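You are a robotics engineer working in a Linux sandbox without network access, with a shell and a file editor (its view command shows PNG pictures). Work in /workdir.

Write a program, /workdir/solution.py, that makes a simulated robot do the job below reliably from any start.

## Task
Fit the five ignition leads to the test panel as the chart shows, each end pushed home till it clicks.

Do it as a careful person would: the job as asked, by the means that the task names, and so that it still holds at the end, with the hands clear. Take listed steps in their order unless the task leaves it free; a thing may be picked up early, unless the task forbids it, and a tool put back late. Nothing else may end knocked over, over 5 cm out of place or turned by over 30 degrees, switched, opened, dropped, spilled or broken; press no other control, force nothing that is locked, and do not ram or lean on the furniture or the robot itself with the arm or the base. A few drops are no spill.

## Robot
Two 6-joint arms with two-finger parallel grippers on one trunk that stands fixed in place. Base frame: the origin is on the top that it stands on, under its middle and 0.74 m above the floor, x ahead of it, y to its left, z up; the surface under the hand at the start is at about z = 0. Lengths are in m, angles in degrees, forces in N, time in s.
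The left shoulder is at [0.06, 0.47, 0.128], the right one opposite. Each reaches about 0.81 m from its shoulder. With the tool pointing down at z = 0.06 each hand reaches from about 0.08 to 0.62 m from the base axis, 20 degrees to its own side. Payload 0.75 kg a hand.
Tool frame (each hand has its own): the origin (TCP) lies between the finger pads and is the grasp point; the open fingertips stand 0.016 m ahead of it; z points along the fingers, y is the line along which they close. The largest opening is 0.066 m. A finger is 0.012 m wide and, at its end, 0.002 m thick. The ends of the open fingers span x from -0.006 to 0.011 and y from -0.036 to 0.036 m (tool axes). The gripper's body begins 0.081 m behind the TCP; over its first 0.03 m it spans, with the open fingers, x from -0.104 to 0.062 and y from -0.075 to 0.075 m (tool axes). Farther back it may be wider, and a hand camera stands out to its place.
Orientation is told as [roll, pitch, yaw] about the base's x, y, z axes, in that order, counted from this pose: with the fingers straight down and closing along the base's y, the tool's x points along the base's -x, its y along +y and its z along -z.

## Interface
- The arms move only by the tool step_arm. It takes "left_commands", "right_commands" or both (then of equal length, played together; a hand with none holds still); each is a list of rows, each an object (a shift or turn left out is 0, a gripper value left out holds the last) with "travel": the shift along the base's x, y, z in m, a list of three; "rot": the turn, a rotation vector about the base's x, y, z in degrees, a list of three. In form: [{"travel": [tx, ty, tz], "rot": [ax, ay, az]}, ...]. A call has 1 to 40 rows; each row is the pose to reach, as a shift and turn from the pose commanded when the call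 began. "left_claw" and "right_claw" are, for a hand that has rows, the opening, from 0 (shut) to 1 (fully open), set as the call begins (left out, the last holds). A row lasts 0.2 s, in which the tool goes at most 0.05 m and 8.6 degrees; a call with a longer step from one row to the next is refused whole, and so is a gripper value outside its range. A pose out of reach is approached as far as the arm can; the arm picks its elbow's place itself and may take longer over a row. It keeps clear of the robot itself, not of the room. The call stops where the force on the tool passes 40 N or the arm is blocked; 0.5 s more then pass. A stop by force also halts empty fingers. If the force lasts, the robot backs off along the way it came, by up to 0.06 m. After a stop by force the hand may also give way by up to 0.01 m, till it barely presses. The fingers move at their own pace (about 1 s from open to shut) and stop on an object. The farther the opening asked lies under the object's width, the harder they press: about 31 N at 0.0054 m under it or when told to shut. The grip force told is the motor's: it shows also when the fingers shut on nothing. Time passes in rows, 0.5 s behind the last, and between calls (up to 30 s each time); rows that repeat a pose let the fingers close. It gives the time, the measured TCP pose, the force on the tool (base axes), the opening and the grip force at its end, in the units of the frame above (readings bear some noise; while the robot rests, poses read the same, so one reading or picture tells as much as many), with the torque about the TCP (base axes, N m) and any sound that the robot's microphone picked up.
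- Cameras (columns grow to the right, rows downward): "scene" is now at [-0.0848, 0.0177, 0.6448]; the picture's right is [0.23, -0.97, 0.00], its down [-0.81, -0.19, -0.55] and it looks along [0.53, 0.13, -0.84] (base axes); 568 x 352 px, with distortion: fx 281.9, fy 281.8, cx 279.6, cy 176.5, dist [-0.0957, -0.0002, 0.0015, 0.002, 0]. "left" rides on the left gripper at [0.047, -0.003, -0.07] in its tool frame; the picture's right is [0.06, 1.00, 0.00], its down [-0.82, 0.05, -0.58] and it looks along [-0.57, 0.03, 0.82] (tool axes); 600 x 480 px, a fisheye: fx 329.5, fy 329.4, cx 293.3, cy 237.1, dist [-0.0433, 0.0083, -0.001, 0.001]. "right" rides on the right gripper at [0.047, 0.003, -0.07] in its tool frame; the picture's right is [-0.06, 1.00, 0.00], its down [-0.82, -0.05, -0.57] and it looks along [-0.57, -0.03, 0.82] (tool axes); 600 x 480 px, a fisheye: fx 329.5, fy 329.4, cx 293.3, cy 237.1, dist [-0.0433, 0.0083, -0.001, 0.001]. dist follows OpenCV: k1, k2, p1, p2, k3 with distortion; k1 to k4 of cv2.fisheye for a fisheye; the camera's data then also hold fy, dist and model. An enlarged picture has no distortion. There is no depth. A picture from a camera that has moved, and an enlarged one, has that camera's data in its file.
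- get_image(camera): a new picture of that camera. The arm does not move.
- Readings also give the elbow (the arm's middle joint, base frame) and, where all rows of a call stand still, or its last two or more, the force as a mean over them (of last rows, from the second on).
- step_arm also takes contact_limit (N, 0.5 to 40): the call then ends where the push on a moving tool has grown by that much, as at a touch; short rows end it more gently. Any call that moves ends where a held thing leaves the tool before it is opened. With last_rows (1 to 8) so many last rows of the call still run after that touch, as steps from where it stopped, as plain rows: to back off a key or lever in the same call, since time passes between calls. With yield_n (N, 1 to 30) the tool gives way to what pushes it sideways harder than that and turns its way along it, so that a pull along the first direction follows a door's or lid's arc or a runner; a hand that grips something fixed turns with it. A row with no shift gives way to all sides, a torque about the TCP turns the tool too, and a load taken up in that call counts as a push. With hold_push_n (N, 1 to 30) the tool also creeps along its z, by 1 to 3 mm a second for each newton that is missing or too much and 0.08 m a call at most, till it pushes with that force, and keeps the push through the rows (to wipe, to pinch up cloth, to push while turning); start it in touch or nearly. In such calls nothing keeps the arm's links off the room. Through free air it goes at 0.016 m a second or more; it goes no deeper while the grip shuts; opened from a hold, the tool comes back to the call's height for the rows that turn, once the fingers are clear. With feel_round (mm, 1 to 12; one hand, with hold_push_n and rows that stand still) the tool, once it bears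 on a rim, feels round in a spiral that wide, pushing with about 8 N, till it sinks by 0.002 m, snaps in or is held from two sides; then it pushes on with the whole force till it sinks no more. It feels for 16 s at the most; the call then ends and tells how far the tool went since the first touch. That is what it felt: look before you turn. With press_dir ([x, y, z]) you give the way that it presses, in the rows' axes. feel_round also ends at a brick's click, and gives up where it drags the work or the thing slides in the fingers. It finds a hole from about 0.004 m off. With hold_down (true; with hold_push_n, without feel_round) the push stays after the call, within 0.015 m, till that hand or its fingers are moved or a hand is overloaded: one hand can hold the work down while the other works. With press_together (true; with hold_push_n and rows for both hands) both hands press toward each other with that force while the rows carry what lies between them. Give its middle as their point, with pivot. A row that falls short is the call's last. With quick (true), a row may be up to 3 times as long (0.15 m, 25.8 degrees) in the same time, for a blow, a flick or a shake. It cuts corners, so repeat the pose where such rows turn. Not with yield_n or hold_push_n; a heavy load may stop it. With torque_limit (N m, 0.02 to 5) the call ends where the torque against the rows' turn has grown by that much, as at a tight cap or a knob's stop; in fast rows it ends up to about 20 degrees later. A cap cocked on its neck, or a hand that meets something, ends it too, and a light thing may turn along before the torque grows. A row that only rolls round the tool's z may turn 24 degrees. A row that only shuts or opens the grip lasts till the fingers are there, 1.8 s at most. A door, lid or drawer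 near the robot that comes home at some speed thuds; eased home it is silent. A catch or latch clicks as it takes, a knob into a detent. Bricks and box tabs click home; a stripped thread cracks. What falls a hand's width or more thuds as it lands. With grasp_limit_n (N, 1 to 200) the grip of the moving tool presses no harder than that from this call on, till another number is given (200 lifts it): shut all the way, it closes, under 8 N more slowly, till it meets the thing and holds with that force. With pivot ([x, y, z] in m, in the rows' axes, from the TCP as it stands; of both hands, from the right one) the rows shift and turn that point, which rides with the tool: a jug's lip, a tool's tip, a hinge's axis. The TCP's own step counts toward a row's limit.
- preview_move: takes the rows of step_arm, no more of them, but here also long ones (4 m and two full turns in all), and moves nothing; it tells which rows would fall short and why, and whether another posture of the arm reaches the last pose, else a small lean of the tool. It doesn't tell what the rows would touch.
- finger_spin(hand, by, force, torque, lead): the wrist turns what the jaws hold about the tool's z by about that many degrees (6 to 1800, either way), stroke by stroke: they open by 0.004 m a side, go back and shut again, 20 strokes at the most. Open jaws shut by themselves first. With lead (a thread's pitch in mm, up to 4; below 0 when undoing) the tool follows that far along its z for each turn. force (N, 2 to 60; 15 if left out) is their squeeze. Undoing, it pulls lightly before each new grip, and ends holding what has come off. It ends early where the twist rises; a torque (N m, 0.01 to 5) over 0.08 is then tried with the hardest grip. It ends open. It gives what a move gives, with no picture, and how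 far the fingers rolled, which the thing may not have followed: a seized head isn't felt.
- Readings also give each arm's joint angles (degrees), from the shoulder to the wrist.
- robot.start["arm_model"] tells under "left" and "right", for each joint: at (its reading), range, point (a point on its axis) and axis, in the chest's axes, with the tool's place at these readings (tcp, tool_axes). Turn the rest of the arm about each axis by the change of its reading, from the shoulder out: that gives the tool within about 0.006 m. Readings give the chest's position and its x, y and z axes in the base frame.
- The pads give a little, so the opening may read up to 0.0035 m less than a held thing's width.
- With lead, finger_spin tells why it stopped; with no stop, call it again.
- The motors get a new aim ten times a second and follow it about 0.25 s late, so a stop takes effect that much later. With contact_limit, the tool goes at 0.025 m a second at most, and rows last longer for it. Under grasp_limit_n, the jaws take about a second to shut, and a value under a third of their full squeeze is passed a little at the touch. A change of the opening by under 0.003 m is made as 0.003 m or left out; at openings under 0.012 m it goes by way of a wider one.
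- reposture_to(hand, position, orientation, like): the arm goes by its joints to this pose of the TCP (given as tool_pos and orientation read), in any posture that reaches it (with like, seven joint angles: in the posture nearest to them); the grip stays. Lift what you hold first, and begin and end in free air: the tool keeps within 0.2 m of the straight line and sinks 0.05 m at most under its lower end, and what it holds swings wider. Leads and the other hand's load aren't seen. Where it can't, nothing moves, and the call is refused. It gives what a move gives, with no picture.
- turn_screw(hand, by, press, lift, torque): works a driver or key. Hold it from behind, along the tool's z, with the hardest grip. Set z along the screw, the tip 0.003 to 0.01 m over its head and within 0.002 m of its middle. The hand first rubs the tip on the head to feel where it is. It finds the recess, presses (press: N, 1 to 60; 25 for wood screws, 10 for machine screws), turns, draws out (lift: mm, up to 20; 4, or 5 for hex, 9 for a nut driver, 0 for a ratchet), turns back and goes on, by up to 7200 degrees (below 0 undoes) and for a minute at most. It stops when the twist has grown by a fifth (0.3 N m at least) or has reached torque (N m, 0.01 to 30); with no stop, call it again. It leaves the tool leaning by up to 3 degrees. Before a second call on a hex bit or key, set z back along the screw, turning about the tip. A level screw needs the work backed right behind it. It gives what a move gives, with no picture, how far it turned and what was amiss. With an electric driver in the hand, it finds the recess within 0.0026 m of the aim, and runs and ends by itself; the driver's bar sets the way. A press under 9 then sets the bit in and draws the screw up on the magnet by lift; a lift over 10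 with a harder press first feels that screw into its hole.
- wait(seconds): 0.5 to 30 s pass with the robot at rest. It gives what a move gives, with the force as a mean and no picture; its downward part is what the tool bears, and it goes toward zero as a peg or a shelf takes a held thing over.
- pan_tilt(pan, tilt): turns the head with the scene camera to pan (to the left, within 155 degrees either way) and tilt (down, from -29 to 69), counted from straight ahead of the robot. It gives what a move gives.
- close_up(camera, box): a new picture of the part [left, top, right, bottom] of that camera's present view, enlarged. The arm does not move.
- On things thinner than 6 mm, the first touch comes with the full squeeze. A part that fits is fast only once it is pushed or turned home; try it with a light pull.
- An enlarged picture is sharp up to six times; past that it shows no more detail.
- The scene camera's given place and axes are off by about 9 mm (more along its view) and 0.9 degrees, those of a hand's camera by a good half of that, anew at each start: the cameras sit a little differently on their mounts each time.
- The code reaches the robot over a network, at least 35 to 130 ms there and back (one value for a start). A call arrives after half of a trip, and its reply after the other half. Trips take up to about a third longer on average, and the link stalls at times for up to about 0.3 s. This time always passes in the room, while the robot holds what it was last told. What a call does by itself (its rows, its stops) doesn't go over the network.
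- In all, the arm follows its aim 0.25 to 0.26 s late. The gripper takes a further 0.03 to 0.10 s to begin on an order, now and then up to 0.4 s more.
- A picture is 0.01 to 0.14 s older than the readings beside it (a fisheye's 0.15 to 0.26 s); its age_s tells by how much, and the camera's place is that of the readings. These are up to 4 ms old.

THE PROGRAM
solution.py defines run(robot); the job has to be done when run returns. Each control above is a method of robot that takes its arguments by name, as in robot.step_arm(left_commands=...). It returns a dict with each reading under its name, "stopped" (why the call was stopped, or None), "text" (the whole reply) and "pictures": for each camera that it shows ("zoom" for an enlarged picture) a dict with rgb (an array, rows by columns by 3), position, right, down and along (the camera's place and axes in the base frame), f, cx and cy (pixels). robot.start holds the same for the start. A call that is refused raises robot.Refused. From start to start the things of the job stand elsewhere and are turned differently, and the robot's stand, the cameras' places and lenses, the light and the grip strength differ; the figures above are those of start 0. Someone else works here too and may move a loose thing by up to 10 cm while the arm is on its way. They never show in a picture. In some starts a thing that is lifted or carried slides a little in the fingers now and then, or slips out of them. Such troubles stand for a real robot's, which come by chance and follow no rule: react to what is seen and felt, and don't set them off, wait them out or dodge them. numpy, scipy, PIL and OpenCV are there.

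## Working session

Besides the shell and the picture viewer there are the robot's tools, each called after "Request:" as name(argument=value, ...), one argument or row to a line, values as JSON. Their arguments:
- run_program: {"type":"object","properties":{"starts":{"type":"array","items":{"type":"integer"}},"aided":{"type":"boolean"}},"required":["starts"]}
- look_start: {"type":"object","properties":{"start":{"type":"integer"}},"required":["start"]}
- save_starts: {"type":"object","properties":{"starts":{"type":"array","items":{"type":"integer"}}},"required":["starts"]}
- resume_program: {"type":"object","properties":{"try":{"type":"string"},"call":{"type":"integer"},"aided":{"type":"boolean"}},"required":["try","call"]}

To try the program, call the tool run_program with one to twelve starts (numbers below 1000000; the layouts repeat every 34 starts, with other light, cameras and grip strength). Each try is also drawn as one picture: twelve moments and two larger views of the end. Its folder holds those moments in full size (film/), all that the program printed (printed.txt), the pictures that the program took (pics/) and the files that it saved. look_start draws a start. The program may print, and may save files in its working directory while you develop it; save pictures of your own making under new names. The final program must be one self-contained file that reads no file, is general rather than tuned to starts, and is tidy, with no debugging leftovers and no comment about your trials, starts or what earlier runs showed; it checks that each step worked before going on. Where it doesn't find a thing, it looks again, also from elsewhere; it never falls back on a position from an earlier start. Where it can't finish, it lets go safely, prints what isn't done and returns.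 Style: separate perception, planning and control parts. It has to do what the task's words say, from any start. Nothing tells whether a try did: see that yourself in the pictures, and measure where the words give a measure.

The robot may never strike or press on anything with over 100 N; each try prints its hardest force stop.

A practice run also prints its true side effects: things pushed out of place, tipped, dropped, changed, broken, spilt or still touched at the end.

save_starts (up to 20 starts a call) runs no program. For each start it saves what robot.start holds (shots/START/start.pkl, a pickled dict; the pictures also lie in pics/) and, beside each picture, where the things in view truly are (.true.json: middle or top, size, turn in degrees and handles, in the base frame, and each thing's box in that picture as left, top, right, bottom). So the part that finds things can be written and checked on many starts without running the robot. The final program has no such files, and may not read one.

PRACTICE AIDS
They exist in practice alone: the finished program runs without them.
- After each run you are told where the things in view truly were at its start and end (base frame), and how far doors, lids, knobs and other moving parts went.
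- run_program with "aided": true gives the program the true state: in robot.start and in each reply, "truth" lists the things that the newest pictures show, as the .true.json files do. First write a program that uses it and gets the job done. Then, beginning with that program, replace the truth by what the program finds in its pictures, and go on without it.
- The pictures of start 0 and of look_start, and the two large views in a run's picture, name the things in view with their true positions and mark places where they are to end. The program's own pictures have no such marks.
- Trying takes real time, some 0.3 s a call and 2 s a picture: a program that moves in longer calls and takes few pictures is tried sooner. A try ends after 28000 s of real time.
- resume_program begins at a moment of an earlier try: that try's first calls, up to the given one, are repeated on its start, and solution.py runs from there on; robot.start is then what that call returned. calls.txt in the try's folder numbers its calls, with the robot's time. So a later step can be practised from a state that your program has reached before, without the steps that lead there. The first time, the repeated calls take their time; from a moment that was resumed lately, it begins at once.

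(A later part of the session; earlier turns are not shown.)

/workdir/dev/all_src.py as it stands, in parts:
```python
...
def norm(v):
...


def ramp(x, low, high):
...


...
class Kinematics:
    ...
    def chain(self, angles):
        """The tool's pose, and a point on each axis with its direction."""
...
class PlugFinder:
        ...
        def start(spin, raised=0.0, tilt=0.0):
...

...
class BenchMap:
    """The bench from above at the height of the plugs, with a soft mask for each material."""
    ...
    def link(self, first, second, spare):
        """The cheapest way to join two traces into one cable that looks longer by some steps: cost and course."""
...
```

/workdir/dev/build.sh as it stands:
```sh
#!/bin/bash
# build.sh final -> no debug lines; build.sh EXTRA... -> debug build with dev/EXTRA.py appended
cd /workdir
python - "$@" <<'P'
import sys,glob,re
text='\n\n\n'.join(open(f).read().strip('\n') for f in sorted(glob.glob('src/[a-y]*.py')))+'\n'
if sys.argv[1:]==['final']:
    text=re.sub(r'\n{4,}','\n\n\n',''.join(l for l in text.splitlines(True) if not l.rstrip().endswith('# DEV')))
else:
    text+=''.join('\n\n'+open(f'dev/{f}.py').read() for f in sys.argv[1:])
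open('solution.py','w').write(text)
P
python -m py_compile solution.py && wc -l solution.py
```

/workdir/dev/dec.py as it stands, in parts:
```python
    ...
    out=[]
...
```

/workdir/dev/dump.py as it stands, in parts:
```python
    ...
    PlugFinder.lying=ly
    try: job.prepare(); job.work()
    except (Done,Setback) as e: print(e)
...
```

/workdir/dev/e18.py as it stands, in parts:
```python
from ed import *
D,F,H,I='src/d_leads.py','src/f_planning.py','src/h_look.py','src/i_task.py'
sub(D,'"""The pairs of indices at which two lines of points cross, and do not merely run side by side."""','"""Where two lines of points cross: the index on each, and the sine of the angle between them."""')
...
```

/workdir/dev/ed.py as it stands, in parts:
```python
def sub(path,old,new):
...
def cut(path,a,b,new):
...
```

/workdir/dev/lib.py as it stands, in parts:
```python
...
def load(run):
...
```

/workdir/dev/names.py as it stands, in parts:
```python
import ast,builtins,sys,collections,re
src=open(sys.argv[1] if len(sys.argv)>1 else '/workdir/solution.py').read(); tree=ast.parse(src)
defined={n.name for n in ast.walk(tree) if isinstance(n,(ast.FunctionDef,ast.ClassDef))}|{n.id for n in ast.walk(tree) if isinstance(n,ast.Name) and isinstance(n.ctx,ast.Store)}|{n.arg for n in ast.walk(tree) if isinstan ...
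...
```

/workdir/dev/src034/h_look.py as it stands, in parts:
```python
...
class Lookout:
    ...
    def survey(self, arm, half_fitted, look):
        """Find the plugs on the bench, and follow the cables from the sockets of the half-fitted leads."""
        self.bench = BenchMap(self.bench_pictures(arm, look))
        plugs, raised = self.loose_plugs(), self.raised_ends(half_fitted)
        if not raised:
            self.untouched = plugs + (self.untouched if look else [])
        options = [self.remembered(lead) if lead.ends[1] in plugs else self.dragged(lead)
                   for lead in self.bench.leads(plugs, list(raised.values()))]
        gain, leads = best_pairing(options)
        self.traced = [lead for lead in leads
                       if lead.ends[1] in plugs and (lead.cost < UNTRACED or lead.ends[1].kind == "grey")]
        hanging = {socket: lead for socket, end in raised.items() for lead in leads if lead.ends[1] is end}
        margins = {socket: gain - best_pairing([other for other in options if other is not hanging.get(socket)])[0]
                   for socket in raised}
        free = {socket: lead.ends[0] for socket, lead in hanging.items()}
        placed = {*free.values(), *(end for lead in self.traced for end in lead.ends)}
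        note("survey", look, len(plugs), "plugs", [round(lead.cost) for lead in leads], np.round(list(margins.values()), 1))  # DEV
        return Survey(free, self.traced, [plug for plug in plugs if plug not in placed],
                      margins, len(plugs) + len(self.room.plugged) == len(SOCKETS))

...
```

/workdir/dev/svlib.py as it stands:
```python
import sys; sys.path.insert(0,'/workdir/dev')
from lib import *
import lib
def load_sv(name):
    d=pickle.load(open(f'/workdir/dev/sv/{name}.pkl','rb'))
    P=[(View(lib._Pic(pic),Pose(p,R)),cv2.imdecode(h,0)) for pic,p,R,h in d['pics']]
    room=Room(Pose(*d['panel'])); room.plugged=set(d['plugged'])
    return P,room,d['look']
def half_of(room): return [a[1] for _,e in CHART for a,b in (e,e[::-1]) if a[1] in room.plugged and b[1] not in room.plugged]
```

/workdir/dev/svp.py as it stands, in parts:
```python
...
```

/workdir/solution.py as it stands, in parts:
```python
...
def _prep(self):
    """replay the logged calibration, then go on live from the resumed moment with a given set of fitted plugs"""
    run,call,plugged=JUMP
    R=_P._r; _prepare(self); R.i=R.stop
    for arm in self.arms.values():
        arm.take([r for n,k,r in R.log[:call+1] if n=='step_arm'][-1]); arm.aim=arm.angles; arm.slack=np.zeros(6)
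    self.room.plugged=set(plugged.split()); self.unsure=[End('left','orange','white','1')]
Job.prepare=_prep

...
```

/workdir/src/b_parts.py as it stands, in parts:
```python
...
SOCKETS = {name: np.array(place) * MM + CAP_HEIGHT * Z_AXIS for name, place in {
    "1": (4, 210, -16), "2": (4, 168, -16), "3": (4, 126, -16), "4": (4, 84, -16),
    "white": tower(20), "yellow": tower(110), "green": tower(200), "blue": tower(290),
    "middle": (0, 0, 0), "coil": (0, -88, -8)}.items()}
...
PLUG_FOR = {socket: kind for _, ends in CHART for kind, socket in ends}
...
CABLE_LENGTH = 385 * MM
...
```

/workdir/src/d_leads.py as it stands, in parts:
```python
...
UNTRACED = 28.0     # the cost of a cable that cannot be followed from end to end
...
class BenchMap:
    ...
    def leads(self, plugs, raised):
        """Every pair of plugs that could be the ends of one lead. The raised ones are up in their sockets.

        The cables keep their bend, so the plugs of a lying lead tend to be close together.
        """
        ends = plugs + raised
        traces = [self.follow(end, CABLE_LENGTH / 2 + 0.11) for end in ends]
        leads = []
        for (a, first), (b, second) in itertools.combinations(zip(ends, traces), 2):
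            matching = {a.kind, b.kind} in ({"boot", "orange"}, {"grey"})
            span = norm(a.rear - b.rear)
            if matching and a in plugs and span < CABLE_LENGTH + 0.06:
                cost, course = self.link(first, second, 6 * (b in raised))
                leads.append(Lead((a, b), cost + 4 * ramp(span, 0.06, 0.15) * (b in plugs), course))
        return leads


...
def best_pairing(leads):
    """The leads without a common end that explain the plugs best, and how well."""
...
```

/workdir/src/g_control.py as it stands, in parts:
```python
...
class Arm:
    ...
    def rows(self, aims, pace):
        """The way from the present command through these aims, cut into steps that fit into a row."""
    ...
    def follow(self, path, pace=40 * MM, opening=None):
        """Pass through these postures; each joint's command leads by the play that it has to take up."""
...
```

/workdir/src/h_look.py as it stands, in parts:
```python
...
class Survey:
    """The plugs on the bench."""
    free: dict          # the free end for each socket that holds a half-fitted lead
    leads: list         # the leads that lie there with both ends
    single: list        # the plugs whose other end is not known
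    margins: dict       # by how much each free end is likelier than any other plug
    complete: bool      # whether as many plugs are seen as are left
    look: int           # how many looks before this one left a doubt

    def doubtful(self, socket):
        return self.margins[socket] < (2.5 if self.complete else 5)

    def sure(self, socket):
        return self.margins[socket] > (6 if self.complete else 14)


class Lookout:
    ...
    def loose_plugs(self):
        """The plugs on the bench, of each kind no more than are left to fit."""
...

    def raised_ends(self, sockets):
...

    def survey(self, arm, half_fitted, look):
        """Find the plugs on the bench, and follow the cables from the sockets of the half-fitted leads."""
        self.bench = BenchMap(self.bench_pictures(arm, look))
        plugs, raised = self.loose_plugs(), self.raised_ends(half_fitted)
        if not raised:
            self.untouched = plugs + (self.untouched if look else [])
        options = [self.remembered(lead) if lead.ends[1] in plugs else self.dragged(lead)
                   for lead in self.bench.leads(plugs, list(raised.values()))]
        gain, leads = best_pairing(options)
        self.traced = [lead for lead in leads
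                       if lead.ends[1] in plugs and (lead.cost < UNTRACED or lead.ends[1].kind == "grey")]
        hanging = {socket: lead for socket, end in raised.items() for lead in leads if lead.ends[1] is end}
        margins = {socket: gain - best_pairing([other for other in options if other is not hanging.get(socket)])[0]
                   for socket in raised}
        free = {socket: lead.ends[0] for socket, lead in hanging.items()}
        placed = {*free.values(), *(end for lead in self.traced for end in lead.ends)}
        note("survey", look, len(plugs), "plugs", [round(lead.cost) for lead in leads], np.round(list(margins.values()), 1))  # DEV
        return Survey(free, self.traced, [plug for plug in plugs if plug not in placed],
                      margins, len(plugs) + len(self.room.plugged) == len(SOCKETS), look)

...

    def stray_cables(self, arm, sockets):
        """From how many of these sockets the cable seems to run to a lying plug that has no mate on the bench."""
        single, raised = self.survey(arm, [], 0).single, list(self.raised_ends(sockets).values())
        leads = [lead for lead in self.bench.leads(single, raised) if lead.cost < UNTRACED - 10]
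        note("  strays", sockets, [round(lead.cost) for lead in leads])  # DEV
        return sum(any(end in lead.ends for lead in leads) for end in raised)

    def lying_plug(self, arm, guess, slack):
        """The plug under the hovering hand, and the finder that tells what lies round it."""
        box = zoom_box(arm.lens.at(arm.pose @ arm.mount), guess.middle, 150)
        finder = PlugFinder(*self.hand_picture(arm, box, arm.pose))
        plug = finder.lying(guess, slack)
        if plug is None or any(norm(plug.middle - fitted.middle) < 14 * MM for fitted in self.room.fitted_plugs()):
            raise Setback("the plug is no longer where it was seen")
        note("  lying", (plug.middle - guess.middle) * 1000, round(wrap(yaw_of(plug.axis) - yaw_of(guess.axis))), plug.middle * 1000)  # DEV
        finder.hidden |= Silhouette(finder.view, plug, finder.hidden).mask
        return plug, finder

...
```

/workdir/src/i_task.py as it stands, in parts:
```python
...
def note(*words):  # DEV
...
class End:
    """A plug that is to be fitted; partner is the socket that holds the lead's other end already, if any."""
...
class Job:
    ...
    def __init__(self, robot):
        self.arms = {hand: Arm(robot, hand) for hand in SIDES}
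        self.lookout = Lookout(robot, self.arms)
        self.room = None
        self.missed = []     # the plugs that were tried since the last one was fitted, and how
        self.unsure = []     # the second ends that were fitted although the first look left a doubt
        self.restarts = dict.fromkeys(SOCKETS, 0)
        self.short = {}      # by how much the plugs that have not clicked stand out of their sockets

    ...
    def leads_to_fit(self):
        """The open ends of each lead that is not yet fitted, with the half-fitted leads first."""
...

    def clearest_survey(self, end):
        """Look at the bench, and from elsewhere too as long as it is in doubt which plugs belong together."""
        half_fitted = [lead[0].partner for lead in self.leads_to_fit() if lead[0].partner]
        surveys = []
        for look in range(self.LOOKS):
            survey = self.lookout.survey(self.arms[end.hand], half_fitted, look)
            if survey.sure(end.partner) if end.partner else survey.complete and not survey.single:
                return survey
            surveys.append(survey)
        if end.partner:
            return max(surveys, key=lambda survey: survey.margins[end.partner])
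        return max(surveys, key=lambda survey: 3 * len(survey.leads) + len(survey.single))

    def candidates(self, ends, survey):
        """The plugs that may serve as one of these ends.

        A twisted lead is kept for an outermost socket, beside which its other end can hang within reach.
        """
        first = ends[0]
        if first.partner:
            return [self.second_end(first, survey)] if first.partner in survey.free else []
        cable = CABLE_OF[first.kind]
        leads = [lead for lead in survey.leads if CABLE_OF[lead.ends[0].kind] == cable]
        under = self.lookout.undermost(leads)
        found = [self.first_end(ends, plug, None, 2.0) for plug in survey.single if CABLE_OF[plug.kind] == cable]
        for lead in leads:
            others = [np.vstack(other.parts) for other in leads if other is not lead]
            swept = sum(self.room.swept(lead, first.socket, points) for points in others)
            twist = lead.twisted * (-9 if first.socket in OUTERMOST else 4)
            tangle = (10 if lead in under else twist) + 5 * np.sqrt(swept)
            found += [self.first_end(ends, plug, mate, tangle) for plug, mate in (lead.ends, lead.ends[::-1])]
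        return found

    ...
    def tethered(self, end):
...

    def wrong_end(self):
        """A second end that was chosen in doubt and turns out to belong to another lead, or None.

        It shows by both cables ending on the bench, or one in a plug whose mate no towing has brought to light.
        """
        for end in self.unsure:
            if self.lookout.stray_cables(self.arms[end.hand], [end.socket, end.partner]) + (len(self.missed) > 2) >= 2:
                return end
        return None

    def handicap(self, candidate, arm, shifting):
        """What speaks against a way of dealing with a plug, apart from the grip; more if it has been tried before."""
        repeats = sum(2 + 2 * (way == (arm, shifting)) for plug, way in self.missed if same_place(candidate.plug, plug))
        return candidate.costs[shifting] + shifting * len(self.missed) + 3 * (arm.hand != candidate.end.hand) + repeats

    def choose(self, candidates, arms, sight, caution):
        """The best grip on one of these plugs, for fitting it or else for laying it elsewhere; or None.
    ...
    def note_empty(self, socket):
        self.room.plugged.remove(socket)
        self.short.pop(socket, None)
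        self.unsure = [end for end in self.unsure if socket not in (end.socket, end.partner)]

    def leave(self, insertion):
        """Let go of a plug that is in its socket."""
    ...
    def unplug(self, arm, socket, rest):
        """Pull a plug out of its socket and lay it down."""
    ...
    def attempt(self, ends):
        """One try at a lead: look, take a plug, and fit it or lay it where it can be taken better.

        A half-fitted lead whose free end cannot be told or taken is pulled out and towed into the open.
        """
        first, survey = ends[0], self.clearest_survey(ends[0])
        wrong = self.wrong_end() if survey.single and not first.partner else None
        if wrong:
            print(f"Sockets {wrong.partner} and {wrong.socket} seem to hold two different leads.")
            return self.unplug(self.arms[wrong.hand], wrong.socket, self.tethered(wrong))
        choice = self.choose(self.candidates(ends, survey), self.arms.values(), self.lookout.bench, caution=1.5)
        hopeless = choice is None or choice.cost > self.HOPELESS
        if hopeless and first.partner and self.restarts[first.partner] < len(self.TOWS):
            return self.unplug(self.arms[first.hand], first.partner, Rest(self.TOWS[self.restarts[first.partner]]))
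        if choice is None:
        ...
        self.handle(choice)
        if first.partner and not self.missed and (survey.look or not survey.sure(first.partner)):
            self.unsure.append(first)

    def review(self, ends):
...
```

Request:
resume_program(
  try="034_start156",
  call=261,
)

```text
start 156: the program ran to its end; ended at 1350 s after 515 calls; force stops 0; side effects: none; picture: runs/036_start156/film.png
truly, at the start (base frame, m): orange plug lead middle [0.273, 0.276, 0.003]; orange tower plug middle [0.394, 0.299, 0.008], turned -89.0 degrees; spark plug boot middle [0.395, 0.257, 0.009], turned -89.0 degrees; orange plug lead middle [0.447, 0.472, 0.007]; orange tower plug middle [0.546, 0.41, 0.008], turned -127.0 degrees; spark plug boot middle [0.522, 0.376, 0.009], turned -126.0 degrees; orange plug lead middle [0.351, 0.41, 0.003]; orange tower plug middle [0.44, 0.495, 0.008], turned -56.0 degrees; spark plug boot middle [0.463, 0.46, 0.009], turned -56.0 degrees; orange plug lead middle [0.325, -0.257, 0.003]; orange tower plug middle [0.445, -0.231, 0.008], turned -87.0 degrees; spark plug boot middle [0.447, -0.273, 0.009], turned -87.0 degrees; grey coil lead middle [0.34, -0.104, 0.003]; grey tower plug middle [0.456, -0.136, 0.008], turned -115.0 degrees; grey tower plug middle [0.438, -0.174, 0.008], turned -115.0 degrees; short shaft middle [0.37, -0.617, 0.046], turned -90.0 degrees
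truly, at the end (base frame, m): orange plug lead middle [0.324, 0.117, 0.035]; orange tower plug middle [0.423, 0.036, 0.049], turned -92.0 degrees; spark plug boot middle [0.428, 0.193, 0.062], turned -89.0 degrees; orange plug lead middle [0.319, 0.085, 0.069]; orange tower plug middle [0.424, 0.054, 0.088], turned -90.0 degrees; spark plug boot middle [0.428, 0.151, 0.062], turned 89.0 degrees; orange plug lead middle [0.334, 0.128, 0.089]; orange tower plug middle [0.424, 0.015, 0.108], turned -91.0 degrees; spark plug boot middle [0.428, 0.235, 0.062], turned -89.0 degrees; orange plug lead middle [0.317, 0.056, 0.044]; orange tower plug middle [0.424, -0.004, 0.067], turned -91.0 degrees; spark plug boot middle [0.427, 0.109, 0.062], turned -89.0 degrees; grey coil lead middle [0.312, -0.016, 0.057]; grey tower plug middle [0.423, -0.063, 0.07], turned -91.0 degrees; grey tower plug middle [0.424, 0.025, 0.078], turned -90.0 degrees; short shaft middle [0.37, -0.617, 0.046], turned -90.0 degrees
Sockets 1 and white seem to hold two different leads.
Setback at socket white: the plug is not seen between the fingers
Letting go where the hand is: the left arm was stopped in row 25 (left hand): the arm was blocked; the commanded pose is now the measured one
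All five leads are fitted.
real 1100 s, in calls 1038 s, cpu 65 s
```

```bash
cd /workdir && python dev/dec.py 036_start156; grep "strays\|UNPLUG\|SHIFT \|survey\|left " runs/036_start156/notes.txt | cut -c1-110; ls runs/036_start156/pics | head -5; ls runs/036_start156/pics | wc -l
```

```text
036_start156 [31]l:o>~(-91,274,76) L3 [66]l:o>~(-78,337,59) L3 [99]l:o>~(6,278,9) L3 [132]l:UNPLUG-white [154]l:o>wh(-21,342,21) !plug_is_not L1 [201]l:UNPLUG-1 [226]l:o>~(-79,82,-66) [247]l:b>1(-37,174,-29) [275]l:o>wh(-31,372,33) [301]l:o>~(-2,331,44) [319]l:b>3(-74,282,70) L3 [362]l:UNPLUG-3 [387]l:b>3(-73,319,42) =>~ [405]l:b>3(-87,332,50) L3 [447]l:UNPLUG-3 L3 [483]l:b>3(-79,222,23) [511]l:o>ye(-24,348,44)
[6] left mount [2.7 1.1 5.1]
[31] survey 0 2 plugs [6] []
[31] left orange yellow [-90.9 273.9   7.5] 76 SHIFT 10.4
[49] survey 0 1 plugs [] []
[53] survey 1 1 plugs [] []
[58] survey 2 1 plugs [] []
[63] survey 3 1 plugs [] []
[66] survey 0 1 plugs [] []
[66]   strays ['white', '1'] [2]
[66] left orange yellow [-78.  337.1   7.5] 59 SHIFT 15.1
[82] survey 0 1 plugs [] []
[86] survey 1 1 plugs [] []
[91] survey 2 1 plugs [] []
[96] survey 3 1 plugs [] []
[99] survey 0 1 plugs [] []
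[99]   strays ['white', '1'] [3]
[99] left orange yellow [  6.5 277.7   7.5] 9 SHIFT 16.2
[115] survey 0 1 plugs [] []
[119] survey 1 1 plugs [] []
[124] survey 2 1 plugs [] []
[129] survey 3 1 plugs [] []
[132] survey 0 1 plugs [] []
[132]   strays ['white', '1'] [2]
[132] left UNPLUG white 0
[154] survey 0 3 plugs [6, -3] [11.]
[154] left orange white [-20.9 341.8   7.5] 21  0.0
[197] survey 0 2 plugs [-2] [0.8]
[201] survey 1 3 plugs [4, -1] [6.2]
[201] left UNPLUG 1 0
[224] survey 0 4 plugs [3, 2] []
[226] left orange white [-78.7  81.5   7.5] -66 SHIFT -3.3
[245] survey 0 4 plugs [2, 5] []
[247] left boot 1 [-36.9 173.7   8.5] -29  4.0
[275] survey 0 3 plugs [4, -1] [22.7]
[275] left orange white [-30.8 372.5   7.5] 33  0.0
[301] survey 0 2 plugs [6] []
[301] left orange yellow [ -2.2 330.9   7.5] 44 SHIFT 16.6
[319] survey 0 2 plugs [12] []
[319] left boot 3 [-73.7 282.4   8.5] 70  2.0
[348] survey 0 1 plugs [] [0.]
[352] survey 1 1 plugs [] [0.]
[357] survey 2 1 plugs [] [0.]
[362] survey 3 1 plugs [] [0.]
[362] left UNPLUG 3 0
[387] survey 0 2 plugs [5] []
[387] left boot 3 [-73.3 318.9   8.5] 42  13.4
[405] survey 0 2 plugs [6] []
[405] left boot 3 [-87.3 332.1   8.5] 50  16.8
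[433] survey 0 1 plugs [] [0.]
[437] survey 1 1 plugs [] [0.]
[442] survey 2 1 plugs [] [0.]
[447] survey 3 1 plugs [] [0.]
[447] left UNPLUG 3 0
[469] survey 0 2 plugs [] []
[473] survey 1 2 plugs [] []
[478] survey 2 2 plugs [] []
[483] survey 3 1 plugs [] []
[483] left boot 3 [-78.8 222.    8.5] 23  3.2
[511] survey 0 1 plugs [23] [8.]
[511] left orange yellow [-23.7 347.5   7.5] 44  0.3
302_zoom.json
302_zoom.png
303_zoom.json
303_zoom.png
304_zoom.json
310
```

```bash
cd /workdir && python - <<'E'
import pickle,glob,os,shutil
log=pickle.load(open('runs/036_start156/log.pkl','rb'))
n=sum(len(r.get('pictures',{})) for _,_,r in log[1:])
have=glob.glob('runs/036_start156/pics/*.png')
print(n,len(have))
old=sorted(f for f in glob.glob('runs/034_start156/pics/*.png') if '/000_' not in f)
for f in old[:n-len(have)]: shutil.copy(f,'runs/036_start156/pics/')
E
python dev/svp.py 4 036_start156:132,154,197,224,245,275,301,319,348,387,433,469; sed -n '/^\[154\]/,/^\[197\]/p' runs/036_start156/notes.txt | cut -c1-120 | head -50
```

```text
168 155
[154] survey 0 3 plugs [6, -3] [11.]
[154] left orange white [-20.9 341.8   7.5] 21  0.0
[156]     rating 0.83 0.95
[156]   lying [-5.3 -2.6  0.8] -1 [373.7 347.9   8.3]
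[156]   grip 26 0 0.031 [5. 5.] 0.0 0.0 
[158]   down [-0.4 -0.2  0.1] [-4.5 -0.3 11.2]
[159]   shut 0.0129
[162]     rating 0.59 0.72
[162]   held 0.0125 [0.2 0.4 0. ] [-0.4  1.1 -0.8]
[165]     rating 0.44 0.79
[165]   held 0.0125 [ 0.9 -0.3  5. ] [ 0.4 19.7  0.2]
[165]   sighted ['white'] [-0.   0.2 -0.5]
[165]   fit white 5 0.11 0 0
[167]    set [-2.8  0.4 -0.2] [ 0.3 -0.2] [-2.1  3.8 -0.1] 
[168]    wiggle 4 [3.  0.5 2.5] [-0.3  0.9] [-8.3  4.3  1.6] 
[169]    wiggle 7 [ 3.5 -0.7  1.1] [0.2 0.3] [-13.8   9.    0.5] 
[170]    wiggle 10 [ 4.3 -1.6 -0.6] [-0.3 -0.4] [-14.7   6.3  -0. ] 
[171]    push 10 [ 4.3 -2.  -0.5] [-0.1 -0.2] [-17.1   9.5  -0.8] 
[172]    push 14 [ 4.5 -1.8 -0.4] [ 0.  -0.1] [-22.3   9.6  -1.1] 
[174]    push 18 [ 4.5 -2.4 -0.4] [-0.2  0.3] [-25.8   9.1  -1.7] 
[176]    push 22 [ 4.7 -3.   1. ] [-0.4  0.4] [-27.5   5.1  -5.3] 
[178]    push 24 [17.3  0.1  3.9] [-1.5  0.2] [-19.6   5.2   1.1] 
[181]    pull 0 [ 8.5 -3.  -0.7] [-0.2  0.1] [ 2.8 -6.2 -1.2] 
[182]    pull 0 [ 1.4 -5.1 -0.8] [-0.1  0.1] [ 3.6 -7.  -2. ] 
[183]    pull 0 [-4.9 -3.4 -0.1] [-0.2  0.1] [ 3.6 -6.7 -1.7] 
[187]     rating 0.39 0.51
[189]     rating 0.42 0.14
[191]     rating 0.23 0.0
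[193] SETBACK the plug is not seen between the fingers
[195]     gap white 0.08 0 True
[197] survey 0 2 plugs [-2] [0.8]
```

View /workdir/view/m1.png

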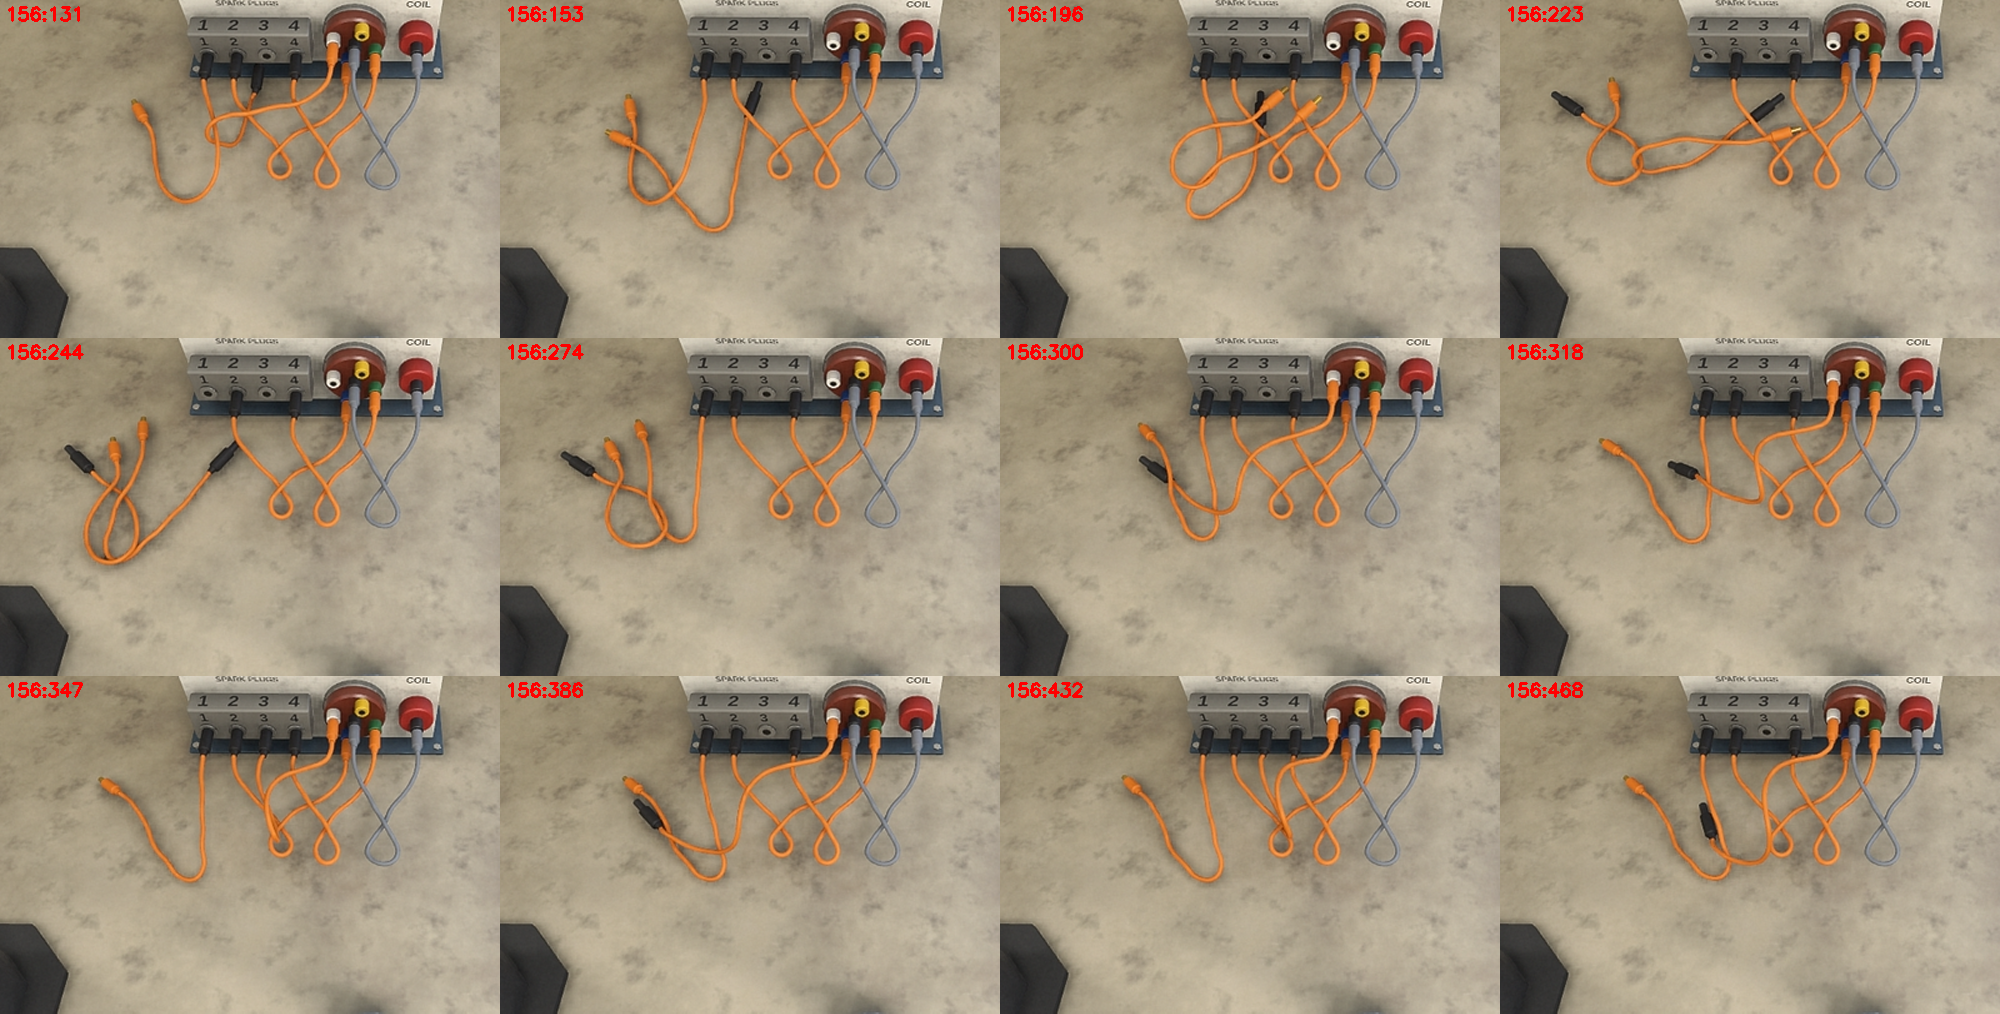

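```bash
cd /workdir && sed 's/job.prepare(); job.work()/job.prepare(); job.room.plugged=set("2 blue green 4 coil middle 1 white".split()); job.unsure=[End("left","orange","white","1")]; job.work()/' dev/dump.py > dev/dump2.py && python dev/dump2.py 036_start156; cat > dev/mw1.py <<'E'
from svlib import *
lib.note=lambda *a:None
class R: start=pickle.load(open('/workdir/shots/0/start.pkl','rb'))
names=sorted(os.path.basename(f)[:-4] for f in glob.glob('sv/03*.pkl'))[int(sys.argv[1])::2]
out={}
for n in names:
    try: P,room,look=load_sv(n); P[0][0].rgb
    except Exception as e: continue
    warm=[s for s in room.plugged if PLUG_FOR[s]!='grey']
    if len(warm)<2: continue
    job=Job(R); L=job.lookout; job.room=L.room=room
    B=L.bench=BenchMap(P); plugs=[p for p in L.loose_plugs() if p.kind!='grey']; raised=L.raised_ends(warm)
    E={**{f'p{i}':p for i,p in enumerate(plugs)},**raised}
    T={k:B.follow(e,CABLE_LENGTH/2+0.17) for k,e in E.items()}
    C={}
    for a,b in itertools.combinations(E,2):
        if E[a].kind!=E[b].kind and norm(E[a].rear-E[b].rear)<CABLE_LENGTH+0.06:
            r=(a in raised)+(b in raised)
            if r==2: C[a,b]=[(round(float(c),1),len(k)) for c,k in (B.link(T[a],T[b],sp) for sp in (3,6,12))]
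            else: C[a,b]=round(float(B.link(T[a],T[b],6*r)[0]+4*ramp(norm(E[a].rear-E[b].rear),0.06,0.15)*(r==0)),1)
    out[n]=dict(look=look,plugged=set(room.plugged),C=C,kinds={k:e.kind for k,e in E.items()})
pickle.dump(out,open(f'/tmp/mw{sys.argv[1]}.pkl','wb'))
print('done',len(out))
E
cd dev; (timeout 2500 python mw1.py 0 > /tmp/o0.txt 2>&1 &); timeout 2500 python mw1.py 1 > /tmp/o1.txt 2>&1; sleep 30; cat /tmp/o0.txt /tmp/o1.txt
```

```text
Still running in the background as job /tmp/bash_jobs.1000/fd554501a454 (pid 9830).[ WARN:0@0.236] global loadsave.cpp:275 findDecoder imread_('/workdir/runs/036_start156/pics/000_left.png'): can't open/read file: check file path/integrity
Traceback (most recent call last):
  File "/workdir/dev/dump2.py", line 9, in <module>
    R=Replay(run); job=Job(R)
                       ~~~^^^
  File "/workdir/dev/all_src.py", line 2008, in __init__
    self.arms = {hand: Arm(robot, hand) for hand in SIDES}
                       ~~~^^^^^^^^^^^^^
  File "/workdir/dev/all_src.py", line 1465, in __init__
    self.lens = View(robot.start["pictures"][hand])
                ~~~~^^^^^^^^^^^^^^^^^^^^^^^^^^^^^^^
  File "/workdir/dev/all_src.py", line 108, in __init__
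    self.rgb = np.asarray(picture["rgb"])
                          ~~~~~~~^^^^^^^
  File "/workdir/dev/lib.py", line 13, in __missing__
    if k=='rgb': return np.ascontiguousarray(cv2.imread(s['file'])[:,:,::-1])
                                             ~~~~~~~~~~~~~~~~~~~~~^^^^^^^^^^
TypeError: 'NoneType' object is not subscriptable
```

```bash
cd /workdir && cp runs/034_start156/pics/000_*.png runs/036_start156/pics/ && python dev/dump2.py 036_start156; cd dev; sed "s#glob.glob('sv/03\*.pkl'))\[int(sys.argv\[1\])::2\]#glob.glob('sv/036*.pkl'))#" mw1.py > mw1b.py; python mw1b.py 2; cat /tmp/o0.txt /tmp/o1.txt
```

```text
036_start156 544 545
done 39
done 454
```

```bash
cd /workdir/dev; for i in $(seq 50); do grep -q done /tmp/o0.txt && grep -q done /tmp/o1.txt && break; sleep 10; done; cat > mw2.py <<'E'
import pickle,sys,numpy as np,collections
D={}
for k in '012': D.update(pickle.load(open(f'/tmp/mw{k}.pkl','rb')))
ORDER=[('2','blue'),('4','green'),('1','white'),('3','yellow')]
def best(L):
    if not L: return 0.0,[]
    e=L[0][0][0]; opts=[best([l for l in L if e not in l[0]])]
    for l in L:
        if e in l[0]:
            g,r=best([o for o in L if not set(o[0])&set(l[0])]); opts.append((g+31-l[1],[l]+r))
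    return max(opts,key=lambda o:o[0])
SP=int(sys.argv[1]); rows=[]; own=collections.defaultdict(list)
for n,d in sorted(D.items()):
    P=d['plugged']; done=[p for p in ORDER if set(p)<=P]
    if not done: continue
    last=done[-1]; half=[s for p in ORDER for s in p if s in P and not set(p)<=P]
    ok={*last,*half,*(k for k in d['kinds'] if k[0]=='p')}
    L=[(k,c[SP][0] if isinstance(c,list) else c) for k,c in d['C'].items() if set(k)<=ok]
    c1,ln=next(c[SP] for k,c in d['C'].items() if set(k)==set(last))
    g0,l0=best([l for l in L if not set(l[0])&set(last)]); g0+=31-c1
    g1,l1=best([l for l in L if set(l[0])!=set(last)])
    call=int(n.split('_')[-1]); bad=last==('1','white') and (n.startswith('034_start156') or n.startswith('036'))
    own[last,bad].append((c1,ln))
    rows.append((n,d['look'],bad,round(g1-g0,1),c1,l0,l1))
for k,v in own.items(): v=np.array(v); print(k,len(v),np.percentile(v[:,0],[5,25,50,75,90,97]),np.percentile(v[v[:,1]>0,1],[5,50,95]) if (v[:,1]>0).any() else '')
print('bad',[(r[0][-3:],r[1],r[3],r[4]) for r in rows if r[2] and r[1]==0])
print('bad later looks',np.percentile([r[3] for r in rows if r[2] and r[1]],[0,10,25,50,75]))
for r in rows:
    if not r[2] and r[3]>(0 if r[1]==0 else 8): print(r[0],r[1],r[3],r[4],[l[1] for l in r[5]],r[6])
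E
python mw2.py 1 | cut -c1-900 | head -60
```

```text
(('2', 'blue'), False) 145 [ 4.1    4.4    4.6    5.3   10.88  15.052] [69. 84. 86.]
(('4', 'green'), False) 432 [ 3.955  4.6    6.8    8.925 13.74  21.114] [80. 87. 96.]
(('1', 'white'), False) 272 [ 3.5    4.7    5.6    7.    11.66  13.935] [68. 84. 89.]
(('1', 'white'), True) 102 [ 5.005  6.225  7.95  11.875 28.    28.   ] [68. 74. 91.]
bad [('263', 0, 7.5, 5.2), ('281', 0, 2.8, 4.9), ('311', 0, 4.7, 7.3), ('341', 0, 4.2, 7.2), ('371', 0, 4.3, 7.2), ('401', 0, 4.2, 7.2), ('431', 0, 4.3, 7.2), ('461', 0, 4.0, 7.0), ('491', 0, 4.3, 7.0), ('521', 0, 4.2, 7.2), ('551', 0, 4.6, 7.2), ('592', 0, 0.2, 6.7), ('631', 0, 4.8, 7.4), ('663', 0, 4.6, 7.4), ('693', 0, 3.9, 6.7), ('723', 0, 4.0, 6.8), ('753', 0, 4.1, 7.0), ('783', 0, 4.2, 7.0), ('031', 0, 4.2, 5.0), ('049', 0, 2.5, 4.6), ('066', 0, 2.6, 4.8), ('082', 0, 2.7, 5.6), ('099', 0, 2.8, 5.7), ('115', 0, 2.9, 5.3), ('132', 0, 3.0, 5.3), ('301', 0, 4.8, 4.8), ('319', 0, 8.5, 5.1), ('348', 0, 47.4, 28.0), ('387', 0, 4.6, 5.6), ('405', 0, 5.3, 5.9), ('433', 0, 47.0, 28.0), ('469', 0, 50.8, 28.0), ('511', 0, 46.2, 28.0)]
bad later looks [-17.     1.08   2.9    4.1   12.9 ]
031_start114_329 0 0.9 4.4 [7.5] [(('p0', '1'), 6.2), (('3', 'white'), 4.8)]
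031_start47_310 0 0.8 5.1 [6.3] [(('p0', '1'), 6.6), (('3', 'white'), 4.0)]
031_start62_1023 0 0.3 4.9 [4.9] [(('p0', '1'), 5.5), (('3', 'white'), 4.0)]
031_start63_091 0 9.6 4.2 [2.0, 2.2] [(('p0', 'blue'), 14.9), (('p1', 'p4'), 2.0), (('p2', 'p5'), 2.2), (('p3', '2'), 10.7)]
031_start63_245 0 0.3 4.0 [6.9, 2.0] [(('p0', 'green'), 3.2), (('p1', 'p3'), 2.0), (('p2', '4'), 7.4)]
031_start63_248 0 0.5 4.1 [6.9, 2.0] [(('p0', 'green'), 3.1), (('p1', 'p3'), 2.0), (('p2', '4'), 7.4)]
031_start63_262 0 0.5 4.1 [6.9, 2.4] [(('p0', 'green'), 3.2), (('p1', 'p3'), 2.4), (('p2', '4'), 7.3)]
031_start63_278 0 0.5 4.0 [6.9, 2.0] [(('p0', 'green'), 3.0), (('p1', 'p3'), 2.0), (('p2', '4'), 7.4)]
031_start63_304 0 0.5 3.9 [6.9, 2.3] [(('p0', 'green'), 3.1), (('p1', 'p3'), 2.3), (('p2', '4'), 7.2)]
031_start63_329 0 0.5 6.6 [7.1, 2.0] [(('p0', 'green'), 5.8), (('p1', 'p3'), 2.0), (('p2', '4'), 7.4)]
031_start63_332 0 0.6 6.6 [7.0, 2.0] [(('p0', 'green'), 5.6), (('p1', 'p3'), 2.0), (('p2', '4'), 7.4)]
032_start104_398 3 24.4 28.0 [] [(('p0', '1'), 3.6)]
032_start34_317 0 0.1 6.0 [2.5] [(('p0', '1'), 3.0), (('3', 'white'), 5.4)]
032_start37_300 0 1.5 4.6 [8.7] [(('p0', '1'), 7.4), (('3', 'white'), 4.4)]
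032_start43_324 0 0.2 4.7 [5.5] [(('p0', '1'), 5.9), (('3', 'white'), 4.1)]
032_start64_319 0 0.1 5.5 [2.2] [(('p0', '1'), 2.9), (('3', 'white'), 4.7)]
032_start66_275 0 0.5 5.2 [2.6] [(('p0', '1'), 2.8), (('3', 'white'), 4.5)]
032_start92_417 0 1.1 7.0 [18.5] [(('p0', '1'), 17.4), (('3', 'white'), 7.0)]
032_start96_307 0 1.0 4.8 [8.3] [(('p0', '1'), 8.0), (('3', 'white'), 4.1)]
033_start120_452 0 0.3 4.7 [2.4] [(('p0', 'white'), 3.9), (('p1', '1'), 2.9)]
033_start120_473 0 1.1 5.3 [4.5] [(('p0', 'white'), 3.5), (('p1', '1'), 5.2)]
033_start130_342 0 0.3 4.6 [8.3] [(('p0', '1'), 8.3), (('3', 'white'), 4.3)]
033_start138_423 3 24.1 28.0 [] [(('p0', '1'), 3.9)]
033_start138_466 0 0.4 5.4 [2.0] [(('p0', '1'), 2.7), (('3', 'white'), 4.3)]
033_start148_402 0 0.2 4.5 [5.0] [(('p0', '1'), 5.3), (('3', 'white'), 4.0)]
034_start154_663 0 0.7 3.4 [4.6] [(('p0', '1'), 3.4), (('3', 'white'), 3.9)]
034_start172_354 3 24.5 28.0 [] [(('p0', '1'), 3.5)]
034_start172_396 0 0.2 5.5 [2.5] [(('p0', '1'), 3.5), (('3', 'white'), 4.3)]
034_start182_380 0 0.6 4.8 [7.8] [(('p0', '1'), 8.0), (('3', 'white'), 4.0)]
036_start156_197 0 2.5 7.0 [2.8] [(('p0', '4'), 4.5), (('p1', '1'), 2.8)]
```

```bash
cd /workdir && python - <<'E'
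import sys,re; sys.path.insert(0,'dev')
from ed import *
p='src/d_leads.py'
sub(p,'if matching and a in plugs and span <','if matching and span <')
p='src/h_look.py'
sub(p,'''    look: int           # how many looks before this one left a doubt
''','')
sub(p,'== len(SOCKETS), look)','== len(SOCKETS))')
sub(p,'''                   for lead in self.bench.leads(plugs, list(raised.values()))]''','''                   for lead in self.bench.leads(plugs, list(raised.values())) if lead.ends[0] in plugs]''')
cut(p,'    def stray_cables(','    def lying_plug(','''    def two_leads(self, sockets, half_fitted):
        """Whether the cables of the last survey make plainly more sense if this pair of sockets is not joined."""
        raised = list(self.raised_ends(sockets + half_fitted).values())
        leads = self.bench.leads(self.loose_plugs(), raised)
        others, strays, joint = ([lead for lead in leads if len({*lead.ends} & {*raised[:2]}) == n] for n in range(3))
        plain = [lead for lead in strays if lead.cost < UNTRACED / 3]
        if plain: note("  wiring", sockets, round(best_pairing(others + plain)[0] - best_pairing(others + joint)[0], 1))  # DEV
        return best_pairing(others + plain)[0] > best_pairing(others + joint)[0] + 3.5

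''')
p='src/i_task.py'
cut(p,'    def wrong_end(','    def handicap(','')
sub(p,'''        self.unsure = []     # the second ends that were fitted although the first look left a doubt
''','''        self.latest = None   # the end with which an orange lead was last completed
''')
sub(p,'''        self.unsure = [end for end in self.unsure if socket not in (end.socket, end.partner)]
''','''        self.latest = None
''')
cut(p,'    def clearest_survey(','    def candidates(','''    def half_fitted(self):
        return [lead[0].partner for lead in self.leads_to_fit() if lead[0].partner]

    def survey(self, end, look=0):
        return self.lookout.survey(self.arms[end.hand], self.half_fitted(), look)

    def clearest(self, end, survey):
        """This survey or one from elsewhere, as long as it is in doubt which plugs belong together."""
        surveys = []
        for survey in itertools.chain([survey], (self.survey(end, look) for look in range(1, self.LOOKS))):
            if survey.sure(end.partner) if end.partner else survey.complete and not survey.single:
                return survey
            surveys.append(survey)
        if end.partner:
            return max(surveys, key=lambda survey: survey.margins[end.partner])
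        return max(surveys, key=lambda survey: 3 * len(survey.leads) + len(survey.single))

''')
cut(p,'''        first, survey = ends[0], self.clearest_survey''','''        choice = self.choose(self.candidates(ends''','''        first, latest = ends[0], self.latest
        survey = self.survey(first)
        if latest and self.lookout.two_leads([latest.socket, latest.partner], self.half_fitted()):
            print(f"Sockets {latest.partner} and {latest.socket} seem to hold two different leads.")
            return self.unplug(self.arms[latest.hand], latest.socket, self.tethered(latest))
        survey = self.clearest(first, survey)
''')
sub(p,'''        if first.partner and not self.missed and (survey.look or not survey.sure(first.partner)):
            self.unsure.append(first)
''','''        if first.partner and first.kind != "grey" and not self.missed and self.restarts[first.socket] < 3:
            self.latest = first
''')
sub(p,'''        A half-fitted lead whose free end cannot be told or taken is pulled out and towed into the open.
''','''        An end that turns out to belong to another lead is pulled out again. So is a half-fitted lead
        whose free end cannot be told or taken; it is towed into the open.
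''')
E
dev/build.sh logproxy; python dev/names.py; sed -n 530,536p runs/036_start156/calls.txt; python - <<'E'
import pickle
log=pickle.load(open('/workdir/runs/036_start156/log.pkl','rb'))
print(len(log),[(i,log[i][0]) for i in range(296,304)])
E
wc -l runs/036_start156/calls.txt; tail -1 runs/036_start156/calls.txt
```

```text
2415 solution.py
undefined set()
unused []
long [(2415, 148)]
530 933.3 s step_arm
531 933.4 s close_up
532 933.6 s close_up
533 933.8 s close_up
534 939.5 s step_arm
535 939.7 s close_up
536 942.6 s step_arm
545 [(296, 'step_arm'), (297, 'step_arm'), (298, 'step_arm'), (299, 'close_up'), (300, 'close_up'), (301, 'close_up'), (302, 'step_arm'), (303, 'close_up')]
776 runs/036_start156/calls.txt
776 1349.7 s close_up
```

```bash
cd /workdir && python - <<'E'
import sys,re; sys.path.insert(0,'dev')
from ed import *
p='src/i_task.py'
sub(p,'''        self.short.pop(socket, None)
        self.latest = None
''','''        self.short.pop(socket, None)
        if self.latest and socket in (self.latest.socket, self.latest.partner):
            self.latest = None
''')
E
dev/jump.sh 034_start156 261 "2 blue green 4 coil middle 1 white"; python - <<'E'
s=open('/workdir/solution.py').read()
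s=s.replace("    self.room.plugged=set(plugged.split())\n","    self.room.plugged=set(plugged.split()); self.latest=End('left','orange','white','1')\n")
open('/workdir/solution.py','w').write(s)
E
```

```text
2461 solution.py
```

Request:
resume_program(
  try="034_start156",
  call=261,
)

```text
start 156: the program ran to its end; ended at 712 s after 133 calls; force stops 0; side effects: none; picture: runs/037_start156/film.png
truly, at the start (base frame, m): orange plug lead middle [0.273, 0.276, 0.003]; orange tower plug middle [0.394, 0.299, 0.008], turned -89.0 degrees; spark plug boot middle [0.395, 0.257, 0.009], turned -89.0 degrees; orange plug lead middle [0.447, 0.472, 0.007]; orange tower plug middle [0.546, 0.41, 0.008], turned -127.0 degrees; spark plug boot middle [0.522, 0.376, 0.009], turned -126.0 degrees; orange plug lead middle [0.351, 0.41, 0.003]; orange tower plug middle [0.44, 0.495, 0.008], turned -56.0 degrees; spark plug boot middle [0.463, 0.46, 0.009], turned -56.0 degrees; orange plug lead middle [0.325, -0.257, 0.003]; orange tower plug middle [0.445, -0.231, 0.008], turned -87.0 degrees; spark plug boot middle [0.447, -0.273, 0.009], turned -87.0 degrees; grey coil lead middle [0.34, -0.104, 0.003]; grey tower plug middle [0.456, -0.136, 0.008], turned -115.0 degrees; grey tower plug middle [0.438, -0.174, 0.008], turned -115.0 degrees; short shaft middle [0.37, -0.617, 0.046], turned -90.0 degrees
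truly, at the end (base frame, m): orange plug lead middle [0.322, 0.116, 0.041]; orange tower plug middle [0.423, 0.036, 0.049], turned -92.0 degrees; spark plug boot middle [0.428, 0.193, 0.062], turned -89.0 degrees; orange plug lead middle [0.331, 0.142, 0.064]; orange tower plug middle [0.423, 0.055, 0.088], turned -92.0 degrees; spark plug boot middle [0.427, 0.235, 0.062], turned -89.0 degrees; orange plug lead middle [0.323, 0.119, 0.073]; orange tower plug middle [0.424, 0.015, 0.107], turned -92.0 degrees; spark plug boot middle [0.428, 0.151, 0.062], turned -91.0 degrees; orange plug lead middle [0.316, 0.056, 0.048]; orange tower plug middle [0.424, -0.004, 0.067], turned -91.0 degrees; spark plug boot middle [0.427, 0.108, 0.062], turned -88.0 degrees; grey coil lead middle [0.312, -0.016, 0.057]; grey tower plug middle [0.423, -0.063, 0.07], turned -91.0 degrees; grey tower plug middle [0.424, 0.025, 0.078], turned -89.0 degrees; short shaft middle [0.37, -0.617, 0.046], turned -90.0 degrees
Sockets 1 and white seem to hold two different leads.
All five leads are fitted.
real 303 s, in calls 284 s, cpu 20 s
```

```bash
cd /workdir && dev/build.sh logproxy && cp -r src dev/src038 && df -h . | tail -1
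```

```text
2416 solution.py
/dev/vda        252G  4.4G   77G   6% /
```

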